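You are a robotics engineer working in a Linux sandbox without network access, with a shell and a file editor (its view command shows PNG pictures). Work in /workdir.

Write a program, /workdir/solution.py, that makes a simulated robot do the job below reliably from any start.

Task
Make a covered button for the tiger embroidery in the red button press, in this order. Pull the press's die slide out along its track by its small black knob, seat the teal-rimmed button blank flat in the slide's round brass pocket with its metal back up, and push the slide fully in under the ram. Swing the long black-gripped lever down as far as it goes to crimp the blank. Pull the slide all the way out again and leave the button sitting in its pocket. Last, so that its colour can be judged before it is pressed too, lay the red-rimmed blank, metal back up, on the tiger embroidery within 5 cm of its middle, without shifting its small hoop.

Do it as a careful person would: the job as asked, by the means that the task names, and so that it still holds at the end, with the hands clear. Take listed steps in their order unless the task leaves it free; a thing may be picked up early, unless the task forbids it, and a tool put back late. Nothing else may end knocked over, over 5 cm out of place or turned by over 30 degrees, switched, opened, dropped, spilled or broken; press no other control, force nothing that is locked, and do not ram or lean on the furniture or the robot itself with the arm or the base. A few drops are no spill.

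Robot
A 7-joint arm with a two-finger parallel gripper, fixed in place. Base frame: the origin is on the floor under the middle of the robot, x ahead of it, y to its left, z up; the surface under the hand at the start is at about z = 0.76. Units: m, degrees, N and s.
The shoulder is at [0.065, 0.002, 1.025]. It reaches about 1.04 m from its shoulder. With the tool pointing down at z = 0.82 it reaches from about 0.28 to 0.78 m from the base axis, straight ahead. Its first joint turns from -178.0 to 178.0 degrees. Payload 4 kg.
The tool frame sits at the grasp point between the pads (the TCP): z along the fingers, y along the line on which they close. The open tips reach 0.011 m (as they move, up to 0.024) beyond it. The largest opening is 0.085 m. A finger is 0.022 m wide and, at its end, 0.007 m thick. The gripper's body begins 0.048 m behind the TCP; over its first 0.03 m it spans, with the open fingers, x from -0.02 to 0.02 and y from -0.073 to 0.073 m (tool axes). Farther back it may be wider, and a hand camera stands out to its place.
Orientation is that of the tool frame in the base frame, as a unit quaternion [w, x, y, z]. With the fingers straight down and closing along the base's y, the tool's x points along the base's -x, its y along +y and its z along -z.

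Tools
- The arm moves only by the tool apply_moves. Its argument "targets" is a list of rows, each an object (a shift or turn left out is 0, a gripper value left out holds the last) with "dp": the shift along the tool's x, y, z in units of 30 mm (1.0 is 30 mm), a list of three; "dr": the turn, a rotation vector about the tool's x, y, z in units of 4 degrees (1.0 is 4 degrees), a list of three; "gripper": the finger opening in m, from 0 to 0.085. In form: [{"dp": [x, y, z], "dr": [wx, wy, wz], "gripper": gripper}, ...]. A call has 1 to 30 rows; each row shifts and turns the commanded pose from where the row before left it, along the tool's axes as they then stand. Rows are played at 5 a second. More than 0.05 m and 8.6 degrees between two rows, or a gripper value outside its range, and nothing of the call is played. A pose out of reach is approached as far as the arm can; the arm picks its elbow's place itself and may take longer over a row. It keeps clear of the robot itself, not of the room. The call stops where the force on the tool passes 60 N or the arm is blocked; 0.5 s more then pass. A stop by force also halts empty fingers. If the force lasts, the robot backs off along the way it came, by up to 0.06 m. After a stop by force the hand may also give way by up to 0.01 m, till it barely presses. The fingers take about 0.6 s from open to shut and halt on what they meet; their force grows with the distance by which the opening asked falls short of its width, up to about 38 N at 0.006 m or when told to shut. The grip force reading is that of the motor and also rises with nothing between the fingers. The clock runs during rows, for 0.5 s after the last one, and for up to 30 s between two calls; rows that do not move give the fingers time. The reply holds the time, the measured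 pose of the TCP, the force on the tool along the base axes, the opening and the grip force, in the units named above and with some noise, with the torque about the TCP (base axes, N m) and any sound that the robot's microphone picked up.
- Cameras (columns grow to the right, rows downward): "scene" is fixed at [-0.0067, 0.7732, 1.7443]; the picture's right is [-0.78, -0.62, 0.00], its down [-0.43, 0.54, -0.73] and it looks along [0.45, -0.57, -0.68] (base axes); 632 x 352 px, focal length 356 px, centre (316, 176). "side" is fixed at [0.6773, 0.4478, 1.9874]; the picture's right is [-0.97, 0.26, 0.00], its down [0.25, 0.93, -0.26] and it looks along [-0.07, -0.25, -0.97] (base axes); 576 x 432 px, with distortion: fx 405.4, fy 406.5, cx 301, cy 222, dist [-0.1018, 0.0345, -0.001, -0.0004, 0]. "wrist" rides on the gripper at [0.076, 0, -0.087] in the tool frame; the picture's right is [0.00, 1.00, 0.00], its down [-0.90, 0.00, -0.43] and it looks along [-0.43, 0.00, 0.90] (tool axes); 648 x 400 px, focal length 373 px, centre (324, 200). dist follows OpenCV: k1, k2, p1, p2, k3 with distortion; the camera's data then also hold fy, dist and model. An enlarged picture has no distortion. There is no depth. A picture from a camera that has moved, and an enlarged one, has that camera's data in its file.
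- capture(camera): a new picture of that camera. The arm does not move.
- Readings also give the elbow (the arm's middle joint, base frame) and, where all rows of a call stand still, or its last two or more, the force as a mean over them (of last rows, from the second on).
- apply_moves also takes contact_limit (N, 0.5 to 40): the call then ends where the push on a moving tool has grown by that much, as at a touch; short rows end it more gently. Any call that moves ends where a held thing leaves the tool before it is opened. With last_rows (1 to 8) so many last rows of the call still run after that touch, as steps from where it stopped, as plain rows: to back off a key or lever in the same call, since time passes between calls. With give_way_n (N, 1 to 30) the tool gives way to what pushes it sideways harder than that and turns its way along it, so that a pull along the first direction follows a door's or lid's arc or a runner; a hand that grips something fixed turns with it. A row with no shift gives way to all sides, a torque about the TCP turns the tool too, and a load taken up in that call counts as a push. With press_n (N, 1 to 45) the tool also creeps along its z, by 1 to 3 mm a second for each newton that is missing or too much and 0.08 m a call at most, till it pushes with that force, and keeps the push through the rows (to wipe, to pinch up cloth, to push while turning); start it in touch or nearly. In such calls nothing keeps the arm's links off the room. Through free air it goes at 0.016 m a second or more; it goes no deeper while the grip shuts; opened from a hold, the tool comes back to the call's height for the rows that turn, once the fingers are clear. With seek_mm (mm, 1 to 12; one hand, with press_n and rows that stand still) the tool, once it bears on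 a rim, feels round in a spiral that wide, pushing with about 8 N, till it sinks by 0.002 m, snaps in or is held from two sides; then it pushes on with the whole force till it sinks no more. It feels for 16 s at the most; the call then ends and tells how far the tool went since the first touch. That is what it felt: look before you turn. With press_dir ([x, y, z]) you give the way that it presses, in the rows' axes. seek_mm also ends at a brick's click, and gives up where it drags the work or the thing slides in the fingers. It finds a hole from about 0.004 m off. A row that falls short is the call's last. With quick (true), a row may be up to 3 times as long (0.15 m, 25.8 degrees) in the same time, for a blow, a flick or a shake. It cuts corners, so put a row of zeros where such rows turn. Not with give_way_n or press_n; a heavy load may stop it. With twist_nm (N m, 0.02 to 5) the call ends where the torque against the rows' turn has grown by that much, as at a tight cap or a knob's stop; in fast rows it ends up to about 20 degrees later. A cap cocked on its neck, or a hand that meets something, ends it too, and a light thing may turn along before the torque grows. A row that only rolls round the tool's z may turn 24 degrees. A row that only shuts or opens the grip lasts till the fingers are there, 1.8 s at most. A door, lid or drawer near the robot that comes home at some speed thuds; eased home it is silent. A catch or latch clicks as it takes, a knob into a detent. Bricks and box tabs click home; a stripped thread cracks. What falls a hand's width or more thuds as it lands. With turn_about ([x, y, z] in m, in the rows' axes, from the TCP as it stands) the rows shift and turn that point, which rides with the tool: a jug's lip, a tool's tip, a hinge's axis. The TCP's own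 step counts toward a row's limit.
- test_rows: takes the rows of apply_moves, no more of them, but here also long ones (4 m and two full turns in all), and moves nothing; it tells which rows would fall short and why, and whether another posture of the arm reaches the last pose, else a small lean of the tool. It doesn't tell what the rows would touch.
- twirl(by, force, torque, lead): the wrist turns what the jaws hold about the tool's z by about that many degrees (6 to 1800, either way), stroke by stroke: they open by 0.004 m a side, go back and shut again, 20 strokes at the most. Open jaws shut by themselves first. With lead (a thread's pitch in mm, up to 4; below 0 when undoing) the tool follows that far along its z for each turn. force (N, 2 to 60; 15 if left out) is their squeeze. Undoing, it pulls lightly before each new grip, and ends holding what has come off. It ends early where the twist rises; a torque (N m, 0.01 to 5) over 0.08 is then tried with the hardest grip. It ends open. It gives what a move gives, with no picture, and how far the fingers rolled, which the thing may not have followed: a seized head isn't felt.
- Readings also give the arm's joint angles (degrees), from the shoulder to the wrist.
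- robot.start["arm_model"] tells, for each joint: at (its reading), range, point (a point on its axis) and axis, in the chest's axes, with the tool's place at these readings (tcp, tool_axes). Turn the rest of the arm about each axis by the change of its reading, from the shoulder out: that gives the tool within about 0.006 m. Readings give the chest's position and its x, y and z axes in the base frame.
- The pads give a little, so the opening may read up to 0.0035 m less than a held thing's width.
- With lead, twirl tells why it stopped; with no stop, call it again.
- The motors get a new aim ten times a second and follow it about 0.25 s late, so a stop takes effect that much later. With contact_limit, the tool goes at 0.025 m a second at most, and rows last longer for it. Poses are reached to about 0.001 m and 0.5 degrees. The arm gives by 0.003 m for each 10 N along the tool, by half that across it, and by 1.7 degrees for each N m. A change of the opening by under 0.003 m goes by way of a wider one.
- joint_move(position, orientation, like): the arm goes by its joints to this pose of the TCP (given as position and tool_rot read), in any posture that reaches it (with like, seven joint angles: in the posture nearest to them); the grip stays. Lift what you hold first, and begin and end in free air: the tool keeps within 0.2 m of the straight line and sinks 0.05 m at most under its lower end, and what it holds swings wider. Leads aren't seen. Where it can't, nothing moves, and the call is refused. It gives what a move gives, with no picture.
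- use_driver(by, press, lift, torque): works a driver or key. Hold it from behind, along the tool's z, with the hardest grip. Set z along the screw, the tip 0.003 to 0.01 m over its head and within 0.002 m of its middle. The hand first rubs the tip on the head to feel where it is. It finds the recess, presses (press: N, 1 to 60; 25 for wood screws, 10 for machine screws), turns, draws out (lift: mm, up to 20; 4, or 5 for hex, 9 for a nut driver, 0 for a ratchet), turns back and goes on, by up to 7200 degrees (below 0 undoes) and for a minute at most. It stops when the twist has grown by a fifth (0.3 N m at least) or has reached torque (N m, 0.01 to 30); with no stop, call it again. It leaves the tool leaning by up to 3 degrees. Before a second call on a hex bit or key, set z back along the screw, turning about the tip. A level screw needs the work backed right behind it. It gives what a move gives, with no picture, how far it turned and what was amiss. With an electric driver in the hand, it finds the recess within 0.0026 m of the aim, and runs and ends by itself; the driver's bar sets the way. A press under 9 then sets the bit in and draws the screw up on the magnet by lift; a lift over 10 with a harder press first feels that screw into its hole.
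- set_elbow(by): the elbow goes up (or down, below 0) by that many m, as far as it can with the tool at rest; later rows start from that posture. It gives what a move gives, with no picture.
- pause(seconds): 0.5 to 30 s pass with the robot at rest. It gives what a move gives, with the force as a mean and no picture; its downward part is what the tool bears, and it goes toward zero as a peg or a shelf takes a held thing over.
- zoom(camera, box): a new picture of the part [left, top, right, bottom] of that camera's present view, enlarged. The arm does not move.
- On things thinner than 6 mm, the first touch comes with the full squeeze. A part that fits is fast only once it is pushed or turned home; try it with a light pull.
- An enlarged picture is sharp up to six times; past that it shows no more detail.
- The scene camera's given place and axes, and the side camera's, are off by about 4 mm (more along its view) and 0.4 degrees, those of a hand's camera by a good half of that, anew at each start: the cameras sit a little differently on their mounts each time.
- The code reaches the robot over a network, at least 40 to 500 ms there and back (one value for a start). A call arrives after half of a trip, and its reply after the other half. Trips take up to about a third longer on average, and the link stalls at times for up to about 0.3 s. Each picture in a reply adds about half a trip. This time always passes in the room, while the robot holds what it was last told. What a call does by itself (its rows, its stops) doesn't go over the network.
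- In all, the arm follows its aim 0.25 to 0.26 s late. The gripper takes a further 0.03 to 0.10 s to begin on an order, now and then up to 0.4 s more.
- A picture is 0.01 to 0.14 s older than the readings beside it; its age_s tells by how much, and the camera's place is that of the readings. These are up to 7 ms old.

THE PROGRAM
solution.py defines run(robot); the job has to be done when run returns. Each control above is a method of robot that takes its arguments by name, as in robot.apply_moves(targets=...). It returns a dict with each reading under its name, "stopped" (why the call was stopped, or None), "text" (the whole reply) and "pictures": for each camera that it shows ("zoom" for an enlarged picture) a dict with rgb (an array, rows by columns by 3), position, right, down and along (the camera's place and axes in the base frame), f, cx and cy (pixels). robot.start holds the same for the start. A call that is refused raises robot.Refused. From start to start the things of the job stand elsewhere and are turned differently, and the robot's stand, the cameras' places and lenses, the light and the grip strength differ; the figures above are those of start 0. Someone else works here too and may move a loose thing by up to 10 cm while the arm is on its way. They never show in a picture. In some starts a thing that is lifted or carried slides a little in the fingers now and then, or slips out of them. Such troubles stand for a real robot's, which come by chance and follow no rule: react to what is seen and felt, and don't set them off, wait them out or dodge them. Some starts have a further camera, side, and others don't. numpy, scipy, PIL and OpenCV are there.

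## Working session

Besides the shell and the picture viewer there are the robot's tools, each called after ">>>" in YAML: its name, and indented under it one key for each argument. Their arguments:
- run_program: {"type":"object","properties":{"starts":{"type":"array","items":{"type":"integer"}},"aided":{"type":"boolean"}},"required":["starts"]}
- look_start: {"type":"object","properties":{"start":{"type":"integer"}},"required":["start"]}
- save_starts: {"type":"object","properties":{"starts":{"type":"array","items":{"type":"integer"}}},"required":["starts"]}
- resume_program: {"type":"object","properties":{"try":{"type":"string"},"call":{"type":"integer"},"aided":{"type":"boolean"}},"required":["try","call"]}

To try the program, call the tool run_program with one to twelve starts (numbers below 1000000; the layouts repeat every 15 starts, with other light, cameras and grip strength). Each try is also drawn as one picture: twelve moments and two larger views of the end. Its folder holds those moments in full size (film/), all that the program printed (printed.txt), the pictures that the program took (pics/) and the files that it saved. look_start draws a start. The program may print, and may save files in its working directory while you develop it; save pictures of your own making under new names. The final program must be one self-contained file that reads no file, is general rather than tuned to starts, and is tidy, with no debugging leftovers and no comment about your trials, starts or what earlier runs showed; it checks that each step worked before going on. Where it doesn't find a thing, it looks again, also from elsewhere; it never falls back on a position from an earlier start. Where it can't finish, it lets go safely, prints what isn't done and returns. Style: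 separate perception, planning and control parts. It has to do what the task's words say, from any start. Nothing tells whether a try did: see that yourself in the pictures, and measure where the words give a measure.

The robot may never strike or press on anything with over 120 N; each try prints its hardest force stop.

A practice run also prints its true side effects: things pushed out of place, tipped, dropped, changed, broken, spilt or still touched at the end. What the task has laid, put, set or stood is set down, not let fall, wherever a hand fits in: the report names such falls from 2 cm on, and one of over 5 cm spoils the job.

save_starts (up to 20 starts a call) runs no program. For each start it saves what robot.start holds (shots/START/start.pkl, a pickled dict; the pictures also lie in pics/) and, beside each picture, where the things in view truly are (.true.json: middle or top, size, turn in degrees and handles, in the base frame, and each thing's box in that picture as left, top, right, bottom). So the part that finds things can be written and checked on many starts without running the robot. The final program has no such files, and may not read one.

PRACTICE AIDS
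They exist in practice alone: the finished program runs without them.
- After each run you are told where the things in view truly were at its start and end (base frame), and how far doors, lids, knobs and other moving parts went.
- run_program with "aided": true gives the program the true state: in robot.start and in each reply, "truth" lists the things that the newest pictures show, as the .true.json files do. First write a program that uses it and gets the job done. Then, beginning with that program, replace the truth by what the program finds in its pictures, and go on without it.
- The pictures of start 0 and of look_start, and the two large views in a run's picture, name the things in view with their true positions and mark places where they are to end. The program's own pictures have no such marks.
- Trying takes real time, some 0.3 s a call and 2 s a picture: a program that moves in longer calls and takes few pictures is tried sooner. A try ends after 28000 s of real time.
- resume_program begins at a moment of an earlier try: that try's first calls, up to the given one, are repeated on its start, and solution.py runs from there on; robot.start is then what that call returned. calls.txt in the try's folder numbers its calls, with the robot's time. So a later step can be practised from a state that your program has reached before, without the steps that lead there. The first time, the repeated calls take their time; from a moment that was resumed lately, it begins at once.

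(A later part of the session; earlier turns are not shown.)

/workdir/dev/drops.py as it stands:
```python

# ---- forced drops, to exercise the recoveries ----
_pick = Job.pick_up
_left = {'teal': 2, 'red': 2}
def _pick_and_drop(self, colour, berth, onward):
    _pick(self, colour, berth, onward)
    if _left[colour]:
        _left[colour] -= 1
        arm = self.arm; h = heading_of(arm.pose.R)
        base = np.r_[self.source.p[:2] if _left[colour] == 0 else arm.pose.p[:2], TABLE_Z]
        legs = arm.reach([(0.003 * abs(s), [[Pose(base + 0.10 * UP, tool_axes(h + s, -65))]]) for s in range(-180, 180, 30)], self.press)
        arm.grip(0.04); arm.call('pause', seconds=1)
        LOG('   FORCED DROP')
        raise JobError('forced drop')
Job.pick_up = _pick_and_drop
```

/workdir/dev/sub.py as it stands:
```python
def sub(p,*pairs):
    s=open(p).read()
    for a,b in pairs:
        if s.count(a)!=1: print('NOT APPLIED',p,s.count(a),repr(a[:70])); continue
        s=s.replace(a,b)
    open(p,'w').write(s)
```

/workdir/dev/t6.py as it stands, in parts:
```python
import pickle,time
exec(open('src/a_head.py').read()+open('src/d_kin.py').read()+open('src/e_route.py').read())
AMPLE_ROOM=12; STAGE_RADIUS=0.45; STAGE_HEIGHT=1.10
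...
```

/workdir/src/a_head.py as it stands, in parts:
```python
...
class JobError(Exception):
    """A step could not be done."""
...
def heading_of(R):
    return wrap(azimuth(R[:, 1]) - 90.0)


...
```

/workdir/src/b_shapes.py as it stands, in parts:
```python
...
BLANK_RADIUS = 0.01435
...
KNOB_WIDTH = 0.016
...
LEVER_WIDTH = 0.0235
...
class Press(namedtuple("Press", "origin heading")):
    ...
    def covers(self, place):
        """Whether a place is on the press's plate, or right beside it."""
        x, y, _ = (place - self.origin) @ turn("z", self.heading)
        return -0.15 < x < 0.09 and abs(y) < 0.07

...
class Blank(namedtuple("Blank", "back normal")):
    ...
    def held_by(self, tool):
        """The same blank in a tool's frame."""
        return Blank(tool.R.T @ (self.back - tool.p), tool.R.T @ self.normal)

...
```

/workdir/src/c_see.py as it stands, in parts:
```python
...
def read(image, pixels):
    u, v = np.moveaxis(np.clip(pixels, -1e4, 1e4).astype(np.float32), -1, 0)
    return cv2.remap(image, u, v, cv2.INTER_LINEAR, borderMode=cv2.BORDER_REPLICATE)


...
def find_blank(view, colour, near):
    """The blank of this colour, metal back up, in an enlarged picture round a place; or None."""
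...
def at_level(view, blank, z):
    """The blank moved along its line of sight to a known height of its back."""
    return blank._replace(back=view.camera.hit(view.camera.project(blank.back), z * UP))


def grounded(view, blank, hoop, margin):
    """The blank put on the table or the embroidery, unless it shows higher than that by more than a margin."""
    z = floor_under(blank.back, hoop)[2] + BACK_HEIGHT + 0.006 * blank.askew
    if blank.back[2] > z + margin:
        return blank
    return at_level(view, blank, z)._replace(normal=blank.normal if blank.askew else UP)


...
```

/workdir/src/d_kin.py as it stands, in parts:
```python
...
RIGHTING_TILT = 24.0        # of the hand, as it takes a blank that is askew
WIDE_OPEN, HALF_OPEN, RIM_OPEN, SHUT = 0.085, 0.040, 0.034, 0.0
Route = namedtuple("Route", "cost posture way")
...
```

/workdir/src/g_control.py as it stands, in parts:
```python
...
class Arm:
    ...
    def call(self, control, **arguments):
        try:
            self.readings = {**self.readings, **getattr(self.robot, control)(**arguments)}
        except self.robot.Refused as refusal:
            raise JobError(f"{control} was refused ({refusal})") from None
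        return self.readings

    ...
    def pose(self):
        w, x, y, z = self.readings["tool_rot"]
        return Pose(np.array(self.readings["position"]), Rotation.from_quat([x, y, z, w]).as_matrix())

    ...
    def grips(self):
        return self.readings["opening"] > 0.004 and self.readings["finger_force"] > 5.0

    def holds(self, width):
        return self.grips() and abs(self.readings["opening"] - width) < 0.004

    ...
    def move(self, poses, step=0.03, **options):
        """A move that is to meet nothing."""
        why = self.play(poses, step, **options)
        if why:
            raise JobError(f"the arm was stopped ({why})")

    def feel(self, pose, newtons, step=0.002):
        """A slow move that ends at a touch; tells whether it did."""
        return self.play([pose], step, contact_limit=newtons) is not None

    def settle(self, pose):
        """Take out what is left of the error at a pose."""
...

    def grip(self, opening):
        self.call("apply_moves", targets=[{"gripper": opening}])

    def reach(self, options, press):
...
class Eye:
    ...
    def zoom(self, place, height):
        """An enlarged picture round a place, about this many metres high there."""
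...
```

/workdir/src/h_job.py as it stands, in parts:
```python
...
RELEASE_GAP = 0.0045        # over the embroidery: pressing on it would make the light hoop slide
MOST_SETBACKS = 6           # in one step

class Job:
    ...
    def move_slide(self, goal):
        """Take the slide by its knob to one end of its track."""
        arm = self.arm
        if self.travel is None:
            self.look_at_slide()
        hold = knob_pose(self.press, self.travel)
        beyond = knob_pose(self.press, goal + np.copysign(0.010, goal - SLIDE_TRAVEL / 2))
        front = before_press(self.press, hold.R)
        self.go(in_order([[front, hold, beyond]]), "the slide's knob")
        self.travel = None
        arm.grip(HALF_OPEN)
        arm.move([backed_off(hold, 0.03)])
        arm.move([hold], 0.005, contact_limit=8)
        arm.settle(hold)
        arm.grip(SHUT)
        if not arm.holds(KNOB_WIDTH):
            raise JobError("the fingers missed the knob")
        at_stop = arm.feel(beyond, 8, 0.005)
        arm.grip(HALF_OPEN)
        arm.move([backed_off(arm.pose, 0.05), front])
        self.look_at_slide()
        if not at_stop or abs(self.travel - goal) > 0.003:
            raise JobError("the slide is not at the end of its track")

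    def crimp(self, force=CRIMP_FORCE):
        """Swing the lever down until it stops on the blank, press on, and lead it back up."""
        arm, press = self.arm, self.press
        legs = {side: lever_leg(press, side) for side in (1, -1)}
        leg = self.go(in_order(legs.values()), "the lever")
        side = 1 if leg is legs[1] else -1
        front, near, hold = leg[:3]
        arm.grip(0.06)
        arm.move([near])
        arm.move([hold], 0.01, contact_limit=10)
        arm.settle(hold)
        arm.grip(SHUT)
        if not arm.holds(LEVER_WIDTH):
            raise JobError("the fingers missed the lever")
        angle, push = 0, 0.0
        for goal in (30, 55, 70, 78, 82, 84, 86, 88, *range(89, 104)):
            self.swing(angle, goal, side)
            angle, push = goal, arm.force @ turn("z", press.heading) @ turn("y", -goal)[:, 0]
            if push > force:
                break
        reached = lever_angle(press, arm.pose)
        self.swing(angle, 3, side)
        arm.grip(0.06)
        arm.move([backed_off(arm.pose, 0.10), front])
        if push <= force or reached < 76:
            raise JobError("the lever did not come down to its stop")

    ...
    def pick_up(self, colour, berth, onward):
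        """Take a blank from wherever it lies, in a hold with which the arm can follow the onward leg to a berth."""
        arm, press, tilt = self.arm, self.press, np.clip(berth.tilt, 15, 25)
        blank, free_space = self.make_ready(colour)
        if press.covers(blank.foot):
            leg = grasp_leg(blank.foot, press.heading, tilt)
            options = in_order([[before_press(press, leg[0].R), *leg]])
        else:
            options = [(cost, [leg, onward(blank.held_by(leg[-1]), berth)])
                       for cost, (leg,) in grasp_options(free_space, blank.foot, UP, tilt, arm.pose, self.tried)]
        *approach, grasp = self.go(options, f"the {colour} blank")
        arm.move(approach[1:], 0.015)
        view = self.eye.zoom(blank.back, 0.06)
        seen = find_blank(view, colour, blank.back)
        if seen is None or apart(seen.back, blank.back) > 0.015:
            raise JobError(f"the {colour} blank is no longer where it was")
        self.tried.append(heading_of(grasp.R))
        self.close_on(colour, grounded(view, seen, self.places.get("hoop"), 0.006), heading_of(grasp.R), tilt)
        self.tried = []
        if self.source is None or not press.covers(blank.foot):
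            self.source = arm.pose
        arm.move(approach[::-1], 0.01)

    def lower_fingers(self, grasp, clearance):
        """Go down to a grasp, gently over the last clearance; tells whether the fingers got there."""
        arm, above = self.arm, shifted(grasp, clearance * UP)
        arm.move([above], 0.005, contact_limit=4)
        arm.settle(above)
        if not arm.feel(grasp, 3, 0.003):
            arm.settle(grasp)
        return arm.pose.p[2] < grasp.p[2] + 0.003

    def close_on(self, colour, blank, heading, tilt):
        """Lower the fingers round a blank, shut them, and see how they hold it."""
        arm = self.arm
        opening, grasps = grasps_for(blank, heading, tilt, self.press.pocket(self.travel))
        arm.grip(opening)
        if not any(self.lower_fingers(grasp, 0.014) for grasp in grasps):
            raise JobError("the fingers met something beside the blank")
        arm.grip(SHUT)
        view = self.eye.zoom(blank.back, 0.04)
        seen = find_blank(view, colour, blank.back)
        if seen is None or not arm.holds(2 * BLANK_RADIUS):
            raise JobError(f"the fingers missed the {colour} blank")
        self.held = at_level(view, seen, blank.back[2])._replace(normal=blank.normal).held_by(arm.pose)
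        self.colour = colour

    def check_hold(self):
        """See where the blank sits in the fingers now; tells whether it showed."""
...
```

```bash
cd /workdir && PYTHONPATH=dev python3 - <<'EOF'
from sub import sub
sub('src/g_control.py',
('''    def grip(self, opening):
        self.call("apply_moves", targets=[{"gripper": opening}])
''','''    def open_to(self, opening):
        self.call("apply_moves", targets=[{"gripper": opening}])

    def shut_on(self, width):
        """Shut the fingers, slowly at about the width of what is between them; tells whether they hold that."""
        rows = [{"gripper": opening} for opening in (width + 0.0013, width - 0.0027, 0.0)]
        if self.call("apply_moves", targets=rows)["stopped"]:
            raise JobError(f"the fingers were stopped ({self.readings['stopped']})")
        return self.holds(width)
'''))
sub('src/d_kin.py',('WIDE_OPEN, HALF_OPEN, RIM_OPEN, SHUT = 0.085, 0.040, 0.034, 0.0','WIDE_OPEN, LEVER_OPEN, HALF_OPEN, RIM_OPEN = 0.085, 0.060, 0.040, 0.034'))
s=open('src/h_job.py').read()
s=s.replace('arm.grip(0.06)','arm.grip(LEVER_OPEN)')
open('src/h_job.py','w').write(s)
sub('src/h_job.py',
('MOST_SETBACKS = 6 ','MOST_SETBACKS = 8 '),
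('''        arm.grip(SHUT)
        if not arm.holds(KNOB_WIDTH):
''','''        if not arm.shut_on(KNOB_WIDTH):
'''),
('''        arm.grip(SHUT)
        if not arm.holds(LEVER_WIDTH):
''','''        if not arm.shut_on(LEVER_WIDTH):
'''),
('''        arm.grip(SHUT)
        if not arm.grips():
''','''        arm.shut_on(2 * BLANK_RADIUS)
        if not arm.grips():
'''),
('''        self.close_on(colour, grounded(view, seen, self.places.get("hoop"), 0.006), heading_of(grasp.R), tilt)
        self.tried = []
        if self.source is None or not press.covers(blank.foot):
            self.source = arm.pose
        arm.move(approach[::-1], 0.01)
''','''        blank = grounded(view, seen, self.places.get("hoop"), 0.006)
        showed = self.close_on(colour, blank, heading_of(grasp.R), tilt)
        if self.source is None or not press.covers(blank.foot):
            self.source = arm.pose
        arm.move(approach[::-1], 0.01)
        if not (showed or self.check_hold()):
            raise JobError(f"the {colour} blank is not to be seen in the fingers")
        self.tried = []
'''),
('''        if not arm.feel(grasp, 3, 0.003):
            arm.settle(grasp)
        return arm.pose.p[2] < grasp.p[2] + 0.003
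''','''        if arm.feel(grasp, 3, 0.003):
            return arm.pose.p[2] < grasp.p[2] + 0.0018
        arm.settle(grasp)
        return True
'''),
('''        """Lower the fingers round a blank, shut them, and see how they hold it."""''',
 '''        """Lower the fingers round a blank, shut them, and see how they hold it; tells whether it showed."""'''),
('''        arm.grip(SHUT)
        view = self.eye.zoom(blank.back, 0.04)
        seen = find_blank(view, colour, blank.back)
        if seen is None or not arm.holds(2 * BLANK_RADIUS):
            raise JobError(f"the fingers missed the {colour} blank")
        self.held = at_level(view, seen, blank.back[2])._replace(normal=blank.normal).held_by(arm.pose)
        self.colour = colour
''','''        if not arm.shut_on(2 * BLANK_RADIUS):
            raise JobError(f"the fingers missed the {colour} blank")
        view = self.eye.zoom(blank.back, 0.04)
        seen = find_blank(view, colour, blank.back)
        if seen:
            blank = at_level(view, seen, blank.back[2])._replace(normal=blank.normal)
        self.held, self.colour = blank.held_by(arm.pose), colour
        return bool(seen)
'''))
s=open('src/h_job.py').read()
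s=s.replace('arm.grip(','arm.open_to(')
open('src/h_job.py','w').write(s)
for f in ('dev/drops.py',):
    s=open(f).read().replace('arm.grip(','arm.open_to('); open(f,'w').write(s)
EOF
grep -n "SHUT\|\.grip(" src/*; sed -n '/def let_go/,$p' src/h_job.py
```

```text
    def let_go(self):
        """Empty the hand and bring it clear. A blank goes back to where it came from, or else straight down."""
        arm = self.arm
        if self.held and arm.grips():
            self.stand_back()
            with suppress(JobError):
                arm.reach(in_order([[shifted(self.source, HOVER * UP), self.source]]), self.press)
        if self.held and arm.grips():
            arm.feel(at_height(arm.pose, self.source.p[2]), 2.5, 0.003)
        if self.held:
            self.places[self.colour], self.held = floor_under(arm.pose.p), None
        if arm.readings["finger_force"] > 5.0:
            arm.open_to(max(HALF_OPEN, min(arm.readings["opening"] + 0.01, WIDE_OPEN)))
        self.stand_back()


def run(robot):
    job = Job(robot)
    steps = job.steps()
    while steps and job.setbacks < MOST_SETBACKS:
        name, step = steps[0]
        try:
            step()
            print(f"Done: {name}.")
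            steps, job.setbacks = steps[1:], 0
        except JobError as error:
            print(f"Setback ({name}): {error}.")
            job.setbacks += 1
            job.let_go()
    job.stand_back()
    for name, _ in steps:
        print(f"Not done: {name}.")
```

```bash
cd /workdir && wc -l src/* && cat src/a_head.py src/b_shapes.py
```

```text
   83 src/a_head.py
  103 src/b_shapes.py
  329 src/c_see.py
   94 src/d_kin.py
   88 src/e_route.py
  179 src/f_poses.py
  129 src/g_control.py
  418 src/h_job.py
 1423 total
"""Make a covered button in the button press, then lay a second blank on the tiger embroidery.

Parts: geometry and the shapes of the things, perception (pictures in, places out),
planning (places in, poses and postures out), control (the robot's calls), and the job.
Lengths are in metres, angles in degrees, and places in the base frame unless said otherwise.
"""
from collections import namedtuple
from contextlib import suppress
from functools import partial

import cv2
import numpy as np
from scipy import ndimage
from scipy.optimize import least_squares
from scipy.spatial.transform import Rotation

# ======================================================================================
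# Geometry
# ======================================================================================

UP = np.array([0.0, 0.0, 1.0])
Pose = namedtuple("Pose", "p R")


class JobError(Exception):
    """A step could not be done."""


def turn(axis, degrees):
    return Rotation.from_euler(axis, degrees, degrees=True).as_matrix()


def turn_between(first, second):
    """The rotation vector, in degrees and in the first frame's axes, that leads to the second."""
    return Rotation.from_matrix(first.T @ second).as_rotvec(degrees=True)


def wrap(degrees):
    return (degrees + 180.0) % 360.0 - 180.0


def azimuth(p):
    return float(np.degrees(np.arctan2(p[1], p[0])))


def level(degrees):
    """The horizontal unit vector with this azimuth."""
    return turn("z", degrees)[:, 0]


def tool_axes(heading, tilt):
    """Fingers down, leaning by tilt towards heading and closing across it; the camera trails behind."""
    return turn("z", heading) @ turn("y", -tilt) @ np.diag([-1.0, 1.0, -1.0])


def heading_of(R):
    return wrap(azimuth(R[:, 1]) - 90.0)


def shifted(pose, by):
    return Pose(pose.p + by, pose.R)


def backed_off(pose, distance):
    return shifted(pose, -distance * pose.R[:, 2])


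def at_height(pose, z):
    return Pose(np.array([pose.p[0], pose.p[1], z]), pose.R)


def subdivide(start, poses, step, turn_step):
    """The poses along straight lines from start through the given ones, in limited steps."""
    out = []
    for goal in poses:
        spin = turn_between(start.R, goal.R)
        count = max(1, int(np.ceil(max(np.linalg.norm(goal.p - start.p) / step,
                                       np.linalg.norm(spin) / turn_step) - 1e-9)))
        for part in np.arange(1, count + 1) / count:
            out.append(Pose(start.p + part * (goal.p - start.p),
                            start.R @ Rotation.from_rotvec(part * spin, degrees=True).as_matrix()))
        start = goal
    return out


def grid(centre, half, step):
    """A level square of points; its rows follow x and its columns y."""
    ticks = np.arange(-round(half / step), round(half / step) + 1) * step
    return centre + np.stack([*np.meshgrid(ticks, ticks, indexing="ij"), np.zeros((len(ticks),) * 2)], -1)


def apart(first, second):
    """The horizontal distance between two places."""
    return float(np.linalg.norm((first - second)[:2]))


# ======================================================================================
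# The shapes of the things
# ======================================================================================

TABLE_Z = 0.76

BLANK_RADIUS = 0.01435
BACK_RADIUS = 0.01033       # the blank's metal back
BACK_HEIGHT = 0.009
HOOP_RADIUS = 0.052
HOOP_HEIGHT = 0.012

# The embroidery, from the middle of its hoop. Loose threads lie all over it, except on the tiger's tail.
FLOWER_RADIUS = 0.028
TAIL_RADIUS = 0.020
TAIL_ANGLE = 86.0           # from the pink flower

# The press, in its own frame.
BOLTS = np.array([[x, y, 0.0155] for x in (-0.120, 0.0692) for y in (-0.045, 0.045)])
SLIDE_FRONT, SLIDE_BACK, SLIDE_TOP = -0.0522, 0.025, 0.023
SLIDE_TRAVEL = 0.080
KNOB = np.array([-0.040, 0.0, 0.038])
KNOB_WIDTH = 0.016
POCKET_FLOOR, POCKET_RIM = 0.025, 0.031
LEVER_PIVOT = np.array([0.022, -0.034, 0.125])
LEVER_REST = -2.7           # its lean from upright, towards the front
LEVER_GRIP = 0.168          # from the pivot to where it is held
LEVER_WIDTH = 0.0235
LEVER_TOP = 0.31

# The hand, in the tool frame.
FINGER_CORNER = np.array([0.011, 0.0, 0.0233])      # the fingertips' trailing corner round a blank
CAMERA_PLACE = np.array([0.076, 0.0, -0.087])
CAMERA_PITCH = 25.5
HAND_BOXES = [((-0.013, 0.013), (0.021, 0.030), (0.020, 0.005)),        # one half of it, half open
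              ((-0.013, 0.013), (0.021, 0.040), (0.005, -0.015)),
              ((-0.020, 0.020), (0.021, 0.060), (-0.020, -0.045)),
              ((-0.035, 0.035), (0.030, 0.075), (-0.050, -0.090)),
              ((0.050, 0.100), (0.010, 0.050), (-0.070, -0.090))]
WRIST_BOXES = [((-0.050, 0.050), (0.010, 0.050), (-0.130, -0.330))]


def floor_under(place, hoop=None):
    """The point below a place on the table, or on the embroidery if the hoop is there."""
    in_hoop = hoop is not None and apart(place, hoop) < HOOP_RADIUS
    return np.array([place[0], place[1], TABLE_Z + HOOP_HEIGHT * in_hoop])


class Press(namedtuple("Press", "origin heading")):
    """The press's frame: the origin is on the table under the ram, and x runs in along the track."""

    def at(self, local):
        return self.origin + np.asarray(local) @ turn("z", self.heading).T

    def pocket(self, travel):
        """The middle of the pocket's floor, with the slide this far out."""
        return self.at([-travel, 0.0, POCKET_FLOOR])

    def covers(self, place):
        """Whether a place is on the press's plate, or right beside it."""
        x, y, _ = (place - self.origin) @ turn("z", self.heading)
        return -0.15 < x < 0.09 and abs(y) < 0.07

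    def from_lever(self, place):
        return apart(place, self.at(LEVER_PIVOT * [1, 0, 1]))


class Blank(namedtuple("Blank", "back normal")):
    """A blank, by the middle of its metal back and the way that faces."""

    @property
    def foot(self):
        return self.back - BACK_HEIGHT * self.normal

    @property
    def tilt(self):
        return float(np.degrees(np.arccos(np.clip(self.normal[2], -1.0, 1.0))))

    @property
    def askew(self):
        """Whether it leans on something or lies upturned."""
        return self.tilt > 20.0

    def held_by(self, tool):
        """The same blank in a tool's frame."""
        return Blank(tool.R.T @ (self.back - tool.p), tool.R.T @ self.normal)

    def carried_to(self, tool):
        """The inverse of held_by."""
        return Blank(tool.p + tool.R @ self.back, tool.R @ self.normal)
```

```bash
cd /workdir && cat src/g_control.py
```

```text
# ======================================================================================
# Control
# ======================================================================================


class Arm:
    """Moves the tool along poses, and keeps the newest readings."""

    def __init__(self, robot):
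        self.robot = robot
        self.readings = robot.start
        self.kinematics = Kinematics(robot.start)

    def call(self, control, **arguments):
        try:
            self.readings = {**self.readings, **getattr(self.robot, control)(**arguments)}
        except self.robot.Refused as refusal:
            raise JobError(f"{control} was refused ({refusal})") from None
        return self.readings

    @property
    def pose(self):
        w, x, y, z = self.readings["tool_rot"]
        return Pose(np.array(self.readings["position"]), Rotation.from_quat([x, y, z, w]).as_matrix())

    @property
    def force(self):
        return np.array(self.readings["ft_force"])

    def grips(self):
        return self.readings["opening"] > 0.004 and self.readings["finger_force"] > 5.0

    def holds(self, width):
        return self.grips() and abs(self.readings["opening"] - width) < 0.004

    def play(self, poses, step, start=None, **limits):
        """Go through the poses in steps; returns why the tool stopped early, or None."""
        last, rows = start or self.pose, []
        for pose in subdivide(last, poses, step, 7.0):
            rows.append({"dp": (last.R.T @ (pose.p - last.p) / 0.03).tolist(),
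                         "dr": (turn_between(last.R, pose.R) / 4.0).tolist()})
            last = pose
        for first in range(0, len(rows), 30):
            if self.call("apply_moves", targets=rows[first:first + 30], **limits)["stopped"]:
                return self.readings["stopped"]
        return None

    def move(self, poses, step=0.03, **options):
        """A move that is to meet nothing."""
        why = self.play(poses, step, **options)
        if why:
            raise JobError(f"the arm was stopped ({why})")

    def feel(self, pose, newtons, step=0.002):
        """A slow move that ends at a touch; tells whether it did."""
        return self.play([pose], step, contact_limit=newtons) is not None

    def settle(self, pose):
        """Take out what is left of the error at a pose."""
        for _ in range(3):
            if np.linalg.norm(pose.p - self.pose.p) < 0.0007:
                break
            self.move([shifted(self.pose, 0.55 * (pose.p - self.pose.p))])
        if np.linalg.norm(pose.p - self.pose.p) > 0.004:
            raise JobError("the arm fell short of a pose")

    def open_to(self, opening):
        self.call("apply_moves", targets=[{"gripper": opening}])

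    def shut_on(self, width):
        """Shut the fingers, slowly at about the width of what is between them; tells whether they hold that."""
        rows = [{"gripper": opening} for opening in (width + 0.0013, width - 0.0027, 0.0)]
        if self.call("apply_moves", targets=rows)["stopped"]:
            raise JobError(f"the fingers were stopped ({self.readings['stopped']})")
        return self.holds(width)

    def reach(self, options, press):
        """Go to the start of the best option's legs; returns them, or None if there is no way to any."""
        options, barred = list(options), []
        while len(barred) < 4:
            choice = choose_route(self.kinematics, np.array(self.readings["joint angles"]), options, press, barred)
            if choice is None:
                break
            route, legs = choice
            if route.posture is None or self.change_posture(route.posture, press):
                self.move(route.way, 0.04)
                return legs
            barred.append(route.posture)
        return None

    def change_posture(self, posture, press):
        """Go to free air and from there by the joints; tells whether the robot found a way."""
        self.move(next(crossings(self.pose, Pose(staging_pose(self.pose).p, self.pose.R), press)), 0.04)
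        goal = self.kinematics.forward(posture)[0]
        x, y, z, w = Rotation.from_matrix(goal.R).as_quat()
        try:
            self.call("joint_move", position=goal.p.tolist(), orientation=[w, x, y, z], like=posture.tolist())
        except JobError:
            return False
        if self.readings["stopped"]:
            raise JobError(f"the arm was stopped ({self.readings['stopped']})")
        return True


class Eye:
    """Takes pictures with the hand's camera, and keeps what is known of the error of its mount."""

    def __init__(self, arm):
        self.arm = arm
        self.mount = np.zeros(6)
        first = View(arm.readings["pictures"]["wrist"], self.mount)
        self.size, tool = first.size, arm.pose
        self.on_tool = first.stated._replace(position=tool.R.T @ (first.stated.position - tool.p),
                                             axes=tool.R.T @ first.stated.axes)

    def look(self):
        return View(self.arm.call("capture", camera="wrist")["pictures"]["wrist"], self.mount)

    def zoom(self, place, height):
        """An enlarged picture round a place, about this many metres high there."""
        tool = self.arm.pose
        place = tool.R.T @ (place - tool.p)
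        part = np.clip(self.on_tool.f * height / max(self.on_tool.depth(place), 0.05) / self.size[1], 1 / 6, 1)
        half = part * self.size / 2
        middle = np.clip(self.on_tool.project(place), half, self.size - half)
        box = [int(edge) for edge in (*(middle - half), *(middle + half))]
        return View(self.arm.call("zoom", camera="wrist", box=box)["pictures"]["zoom"], self.mount)
```

```bash
cd /workdir && cat src/h_job.py
```

```text
# ======================================================================================
# The job
# ======================================================================================

COLOURS = ("teal", "red")
CRIMP_FORCE = 30.0          # N, at the lever's grip
RELEASE_GAP = 0.0045        # over the embroidery: pressing on it would make the light hoop slide
MOST_SETBACKS = 8           # in one step


class Job:
    """The steps of the job, and what is known of the things."""

    def __init__(self, robot):
        self.arm = Arm(robot)
        self.eye = Eye(self.arm)
        self.setbacks = 0       # in the present step
        self.press = None
        self.sightings = []     # of the press's bolts
        self.travel = None      # of the slide
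        self.places = {}        # where the press, the blanks and the hoop were last seen
        self.overviews = []
        self.held = None        # the blank in the fingers, in the tool frame
        self.colour = None      # of that blank
        self.source = None      # the pose in which a blank was last taken from the table
        self.tried = []         # the headings of the grasps that have failed since then
        self.handled = set()    # the colours of the blanks that have been touched, and so may lie upturned

    def steps(self):
        return [("find the press", self.find_press),
                ("pull the slide out", lambda: self.move_slide(SLIDE_TRAVEL)),
                ("seat the teal blank in the pocket", self.seat_blank),
                ("push the slide in", lambda: self.move_slide(0.0)),
                ("crimp the blank", self.crimp),
                ("pull the slide out again", self.present_button),
                ("lay the red blank on the embroidery", self.lay_blank)]

    def go(self, options, purpose):
        legs = self.arm.reach(options, self.press)
        if legs is None:
            raise JobError(f"the arm has no way to {purpose}")
        return legs[0]

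    def go_to_view(self, poses):
        """Go to the first of these poses that suits the arm; after each setback, begin one further on."""
        first = self.setbacks % len(poses)
        return self.arm.reach(in_order([pose] for pose in poses[first:] + poses[:first]), self.press) is not None

    # Looking for things

    def search(self, names):
        """Look the table over until these things have been seen."""
        for pose in survey_poses(1 if azimuth(self.arm.pose.p) > 0 else -1):
            if all(name in self.places for name in names):
                return
            if self.go_to_view([pose]):
                self.note(self.eye.look())

    def note(self, view):
        """Keep the places of the things in a picture from high up that are not known yet."""
        self.overviews = [view] + self.overviews[:5]
        if self.press is None and (press := spot_press(view)):
            self.press, self.places["press"] = press, press.origin
        if "hoop" not in self.places and (hoop := spot_hoop(view)) is not None:
            self.places["hoop"] = hoop
        for colour in COLOURS:
            if colour not in self.places and (blank := self.confirm_blank(view, colour)):
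                self.places[colour] = blank.foot

    def confirm_blank(self, view, colour, hints=()):
        """The blank of this colour in the present view, if an enlarged picture bears it out."""
        hoop = self.places.get("hoop")
        for place in [*spot_blanks(view, colour)[:2], *hints]:
            close = self.eye.zoom(place, 0.08)
            if blank := find_blank(close, colour, place):
                return grounded(close, blank, hoop, 0.006 if self.press and self.press.covers(blank.back) else HOVER)
        for place in spot_faces(view, colour)[:3] if colour in self.handled else []:
            if blank := find_face(self.eye.zoom(place, 0.08), colour, floor_under(place, hoop)):
                return blank
        return None

    def look_again(self, name):
        """Forget where a thing was, and look for it round there from higher up."""
        if self.go_to_view(views_from_above(self.places.pop(name), 0.52)):
            self.note(self.eye.look())

    def place_of(self, name):
        self.search([name])
        if name not in self.places:
            raise JobError(f"the {name}{' blank' * (name in COLOURS)} is not to be seen")
        return self.places[name]

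    # The press

    def find_press(self):
        self.search(["press", "hoop", *COLOURS])
        self.place_of("press")
        for poses in reversed(press_views(self.press)):
            if self.go_to_view(poses):
                view = self.eye.look()
                if not self.sightings:
                    self.press = match_press(view, self.press.origin, 0.02, self.press.heading + np.arange(-6, 7),
                                             0.0015) or self.press
                self.refine_press(view)
        if len(self.sightings) < 6:
            self.press, self.sightings = None, []
            del self.places["press"]
            raise JobError("too few of the press's bolts are to be seen")

    def refine_press(self, view):
        self.sightings += find_bolts(view, self.press, 0.005 if len(self.sightings) > 2 else 0.011)
        if len(self.sightings) > 2:
            self.press, self.eye.mount = fit_press(self.press, self.sightings)
            view.camera = view.stated.remounted(self.eye.mount)

    def look_at_slide(self):
        if not self.go_to_view(slide_views(self.press)):
            raise JobError("the arm has no way to look at the slide")
        view = self.eye.look()
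        self.refine_press(view)
        self.travel = slide_travel(view, self.press)
        if self.travel is None:
            raise JobError("the slide is not to be seen")

    def move_slide(self, goal):
        """Take the slide by its knob to one end of its track."""
        arm = self.arm
        if self.travel is None:
            self.look_at_slide()
        hold = knob_pose(self.press, self.travel)
        beyond = knob_pose(self.press, goal + np.copysign(0.010, goal - SLIDE_TRAVEL / 2))
        front = before_press(self.press, hold.R)
        self.go(in_order([[front, hold, beyond]]), "the slide's knob")
        self.travel = None
        arm.open_to(HALF_OPEN)
        arm.move([backed_off(hold, 0.03)])
        arm.move([hold], 0.005, contact_limit=8)
        arm.settle(hold)
        if not arm.shut_on(KNOB_WIDTH):
            raise JobError("the fingers missed the knob")
        at_stop = arm.feel(beyond, 8, 0.005)
        arm.open_to(HALF_OPEN)
        arm.move([backed_off(arm.pose, 0.05), front])
        self.look_at_slide()
        if not at_stop or abs(self.travel - goal) > 0.003:
            raise JobError("the slide is not at the end of its track")

    def crimp(self, force=CRIMP_FORCE):
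        """Swing the lever down until it stops on the blank, press on, and lead it back up."""
        arm, press = self.arm, self.press
        legs = {side: lever_leg(press, side) for side in (1, -1)}
        leg = self.go(in_order(legs.values()), "the lever")
        side = 1 if leg is legs[1] else -1
        front, near, hold = leg[:3]
        arm.open_to(LEVER_OPEN)
        arm.move([near])
        arm.move([hold], 0.01, contact_limit=10)
        arm.settle(hold)
        if not arm.shut_on(LEVER_WIDTH):
            raise JobError("the fingers missed the lever")
        angle, push = 0, 0.0
        for goal in (30, 55, 70, 78, 82, 84, 86, 88, *range(89, 104)):
            self.swing(angle, goal, side)
            angle, push = goal, arm.force @ turn("z", press.heading) @ turn("y", -goal)[:, 0]
            if push > force:
                break
        reached = lever_angle(press, arm.pose)
        self.swing(angle, 3, side)
        arm.open_to(LEVER_OPEN)
        arm.move([backed_off(arm.pose, 0.10), front])
        if push <= force or reached < 76:
            raise JobError("the lever did not come down to its stop")

    def swing(self, start, goal, side):
        poses = [lever_pose(self.press, angle, side) for angle in np.linspace(start, goal, 2 + abs(goal - start) // 3)]
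        self.arm.move(poses[1:], start=poses[0])

    def pocket_state(self):
        """What the present view shows flat in the pocket: "blank", "button" or None."""
        seat = self.press.pocket(self.travel) + BACK_HEIGHT * UP
        view = self.eye.zoom(seat, 0.055)
        blank = find_blank(view, "teal", seat)
        if blank is None or blank.tilt > 8 or apart(at_level(view, blank, seat[2]).back, seat) > 0.0035:
            return None
        return "button" if is_crimped(view, blank) else "blank"

    def present_button(self):
        self.move_slide(SLIDE_TRAVEL)
        state = self.pocket_state()
        if state == "blank":
            self.move_slide(0.0)
            self.crimp(1.25 * CRIMP_FORCE)
            self.move_slide(SLIDE_TRAVEL)
            state = self.pocket_state()
        if state != "button":
            raise JobError("there is no crimped button in the pocket")

    # The blanks

    def look_down_on(self, colour):
        """The blank where it lies now, and the picture from above that shows it."""
        for _ in range(4):
            place = self.place_of(colour)
            view = self.eye.look() if self.go_to_view(blank_views(self.press, place)) else None
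            blank = view and self.confirm_blank(view, colour, [place])
            if blank is None:
                self.look_again(colour)
                continue
            self.places[colour] = blank.foot
            if apart(blank.foot, place) < 0.04:
                return blank, view
        raise JobError(f"the {colour} blank is not where it was seen")

    def make_ready(self, colour):
        """See to it that a blank lies metal back up; returns it, and the room round it."""
        for _ in range(3):
            self.arm.open_to(WIDE_OPEN)
            blank, view = self.look_down_on(colour)
            self.arm.open_to(HALF_OPEN)
            self.handled.add(colour)
            free_space = FreeSpace(view, blank, self.overviews)
            if not blank.askew or self.press.covers(blank.foot):
                return blank, free_space
            self.right(colour, blank, free_space)
        raise JobError(f"the {colour} blank stays askew")

    def right(self, colour, blank, free_space):
        """Take a blank that is askew to a bare place, where it settles metal back up."""
        arm, foot = self.arm, floor_under(blank.back, self.places.get("hoop"))
        options = grasp_options(free_space, foot, blank.normal, RIGHTING_TILT, arm.pose, self.tried)
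        hover, grasp = self.go(options, f"the {colour} blank")
        self.tried.append(heading_of(grasp.R))
        self.lower_fingers(grasp, 0.022)
        arm.shut_on(2 * BLANK_RADIUS)
        if not arm.grips():
            raise JobError(f"the fingers missed the {colour} blank")
        self.held, self.colour, self.tried = blank.held_by(arm.pose), colour, []
        self.source = self.source or arm.pose
        arm.move([hover], 0.01)
        _, low = self.go(righting_options(free_space, blank, arm.pose), "a bare place")
        arm.feel(low, 2.5, 0.003)
        self.release(floor_under(arm.pose.p))

    def pick_up(self, colour, berth, onward):
        """Take a blank from wherever it lies, in a hold with which the arm can follow the onward leg to a berth."""
        arm, press, tilt = self.arm, self.press, np.clip(berth.tilt, 15, 25)
        blank, free_space = self.make_ready(colour)
        if press.covers(blank.foot):
            leg = grasp_leg(blank.foot, press.heading, tilt)
            options = in_order([[before_press(press, leg[0].R), *leg]])
        else:
            options = [(cost, [leg, onward(blank.held_by(leg[-1]), berth)])
                       for cost, (leg,) in grasp_options(free_space, blank.foot, UP, tilt, arm.pose, self.tried)]
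        *approach, grasp = self.go(options, f"the {colour} blank")
        arm.move(approach[1:], 0.015)
        view = self.eye.zoom(blank.back, 0.06)
        seen = find_blank(view, colour, blank.back)
        if seen is None or apart(seen.back, blank.back) > 0.015:
            raise JobError(f"the {colour} blank is no longer where it was")
        self.tried.append(heading_of(grasp.R))
        blank = grounded(view, seen, self.places.get("hoop"), 0.006)
        showed = self.close_on(colour, blank, heading_of(grasp.R), tilt)
        if self.source is None or not press.covers(blank.foot):
            self.source = arm.pose
        arm.move(approach[::-1], 0.01)
        if not (showed or self.check_hold()):
            raise JobError(f"the {colour} blank is not to be seen in the fingers")
        self.tried = []

    def lower_fingers(self, grasp, clearance):
        """Go down to a grasp, gently over the last clearance; tells whether the fingers got there."""
        arm, above = self.arm, shifted(grasp, clearance * UP)
        arm.move([above], 0.005, contact_limit=4)
        arm.settle(above)
        if arm.feel(grasp, 3, 0.003):
            return arm.pose.p[2] < grasp.p[2] + 0.0018
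        arm.settle(grasp)
        return True

    def close_on(self, colour, blank, heading, tilt):
        """Lower the fingers round a blank, shut them, and see how they hold it; tells whether it showed."""
        arm = self.arm
        opening, grasps = grasps_for(blank, heading, tilt, self.press.pocket(self.travel))
        arm.open_to(opening)
        if not any(self.lower_fingers(grasp, 0.014) for grasp in grasps):
            raise JobError("the fingers met something beside the blank")
        if not arm.shut_on(2 * BLANK_RADIUS):
            raise JobError(f"the fingers missed the {colour} blank")
        view = self.eye.zoom(blank.back, 0.04)
        seen = find_blank(view, colour, blank.back)
        if seen:
            blank = at_level(view, seen, blank.back[2])._replace(normal=blank.normal)
        self.held, self.colour = blank.held_by(arm.pose), colour
        return bool(seen)

    def check_hold(self):
        """See where the blank sits in the fingers now; tells whether it showed."""
        expected = self.held.carried_to(self.arm.pose)
        view = self.eye.zoom(expected.back, 0.045)
        seen = find_blank(view, self.colour, expected.back)
        if not self.arm.holds(2 * BLANK_RADIUS):
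            raise JobError(f"the {self.colour} blank has slipped")
        if seen:
            unmoved = at_level(view, seen, expected.back[2])._replace(normal=expected.normal)
            moved = apart(unmoved.back, expected.back) > 0.001 or seen.normal @ expected.normal < np.cos(np.radians(6))
            self.held = (seen if moved else unmoved).held_by(self.arm.pose)
        return bool(seen)

    def set_down(self, berth, clearance):
        """Lower the held blank to a berth, gently over the last clearance and only until a touch, and let go."""
        arm, seen = self.arm, self.check_hold()
        for height in (0.025, clearance):
            arm.move([shifted(laying_pose(self.held, berth), height * UP)], 0.005, contact_limit=4)
            seen |= self.check_hold()
        if not seen:
            raise JobError(f"the {self.colour} blank is not to be seen in the fingers")
        laying = laying_pose(self.held, berth)
        arm.settle(shifted(laying, clearance * UP))
        arm.feel(at_height(arm.pose, laying.p[2]), 2.5, 0.001)
        self.release(berth.foot)

    def release(self, place):
        self.arm.open_to(HALF_OPEN)
        self.places[self.colour], self.held = place, None
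        self.arm.move([shifted(self.arm.pose, HOVER * UP)], 0.01)

    def seat_blank(self):
        if self.travel is None or self.travel < SLIDE_TRAVEL - 0.004:
            self.move_slide(SLIDE_TRAVEL)
        press = self.press
        berth = berth_at(self.arm.kinematics, press.pocket(SLIDE_TRAVEL), press.heading)
        self.pick_up("teal", berth, partial(pocket_leg, press))
        _, hover, _ = self.go(in_order([pocket_leg(press, self.held, berth)]), "the pocket")
        self.arm.move([hover], 0.015)
        view = self.eye.look()
        self.refine_press(view)
        self.travel = slide_travel(view, self.press) or self.travel
        self.set_down(berth._replace(foot=self.press.pocket(self.travel)), POCKET_RIM - POCKET_FLOOR + 0.004)
        if not self.pocket_state():
            self.stand_back()
            self.look_at_slide()
            if not self.pocket_state():
                raise JobError("the teal blank does not lie flat in the pocket")

    def come_to_hoop(self):
        """Bring the held blank over the hoop; returns the place on it where the blank is to lie."""
        for _ in range(4):
            hoop = self.place_of("hoop")
            berths = hoop_berths(self.arm.kinematics, hoop)
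            self.go(in_order(hoop_leg(self.held, berth) for berth in berths), "the hoop")
            view = self.eye.look()
            seen = spot_hoop(view)
            if seen is None:
                self.look_again("hoop")
                continue
            self.places["hoop"] = seen
            if apart(seen, hoop) < 0.025:
                return spot_tail(view, seen)
        raise JobError("the hoop is not where it was seen")

    def lay_blank(self):
        arm = self.arm
        self.pick_up("red", hoop_berths(arm.kinematics, self.place_of("hoop"))[0], hoop_leg)
        foot, lookout = self.come_to_hoop(), arm.pose
        berth = berth_at(arm.kinematics, foot + RELEASE_GAP * UP, heading_of(lookout.R))
        arm.move([shifted(laying_pose(self.held, berth), HOVER * UP)], 0.015)
        self.set_down(berth, 0.006)
        blank = find_blank(self.eye.zoom(foot, 0.07), "red", foot + BACK_HEIGHT * UP)
        arm.move([lookout])
        hoop = spot_hoop(self.eye.look())
        if blank is None:
            blank, _ = self.look_down_on("red")
        if hoop is None:
            self.look_again("hoop")
        else:
            self.places["hoop"] = hoop
        if blank.askew or apart(blank.back, self.place_of("hoop")) > 0.038:
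            raise JobError("the red blank does not lie on the embroidery")

    # After a mishap, and at the end

    def stand_back(self):
        self.arm.play(way_out(self.arm.pose, self.press), 0.015)

    def let_go(self):
        """Empty the hand and bring it clear. A blank goes back to where it came from, or else straight down."""
        arm = self.arm
        if self.held and arm.grips():
            self.stand_back()
            with suppress(JobError):
                arm.reach(in_order([[shifted(self.source, HOVER * UP), self.source]]), self.press)
        if self.held and arm.grips():
            arm.feel(at_height(arm.pose, self.source.p[2]), 2.5, 0.003)
        if self.held:
            self.places[self.colour], self.held = floor_under(arm.pose.p), None
        if arm.readings["finger_force"] > 5.0:
            arm.open_to(max(HALF_OPEN, min(arm.readings["opening"] + 0.01, WIDE_OPEN)))
        self.stand_back()


def run(robot):
    job = Job(robot)
    steps = job.steps()
    while steps and job.setbacks < MOST_SETBACKS:
        name, step = steps[0]
        try:
            step()
            print(f"Done: {name}.")
            steps, job.setbacks = steps[1:], 0
        except JobError as error:
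            print(f"Setback ({name}): {error}.")
            job.setbacks += 1
            job.let_go()
    job.stand_back()
    for name, _ in steps:
        print(f"Not done: {name}.")
```

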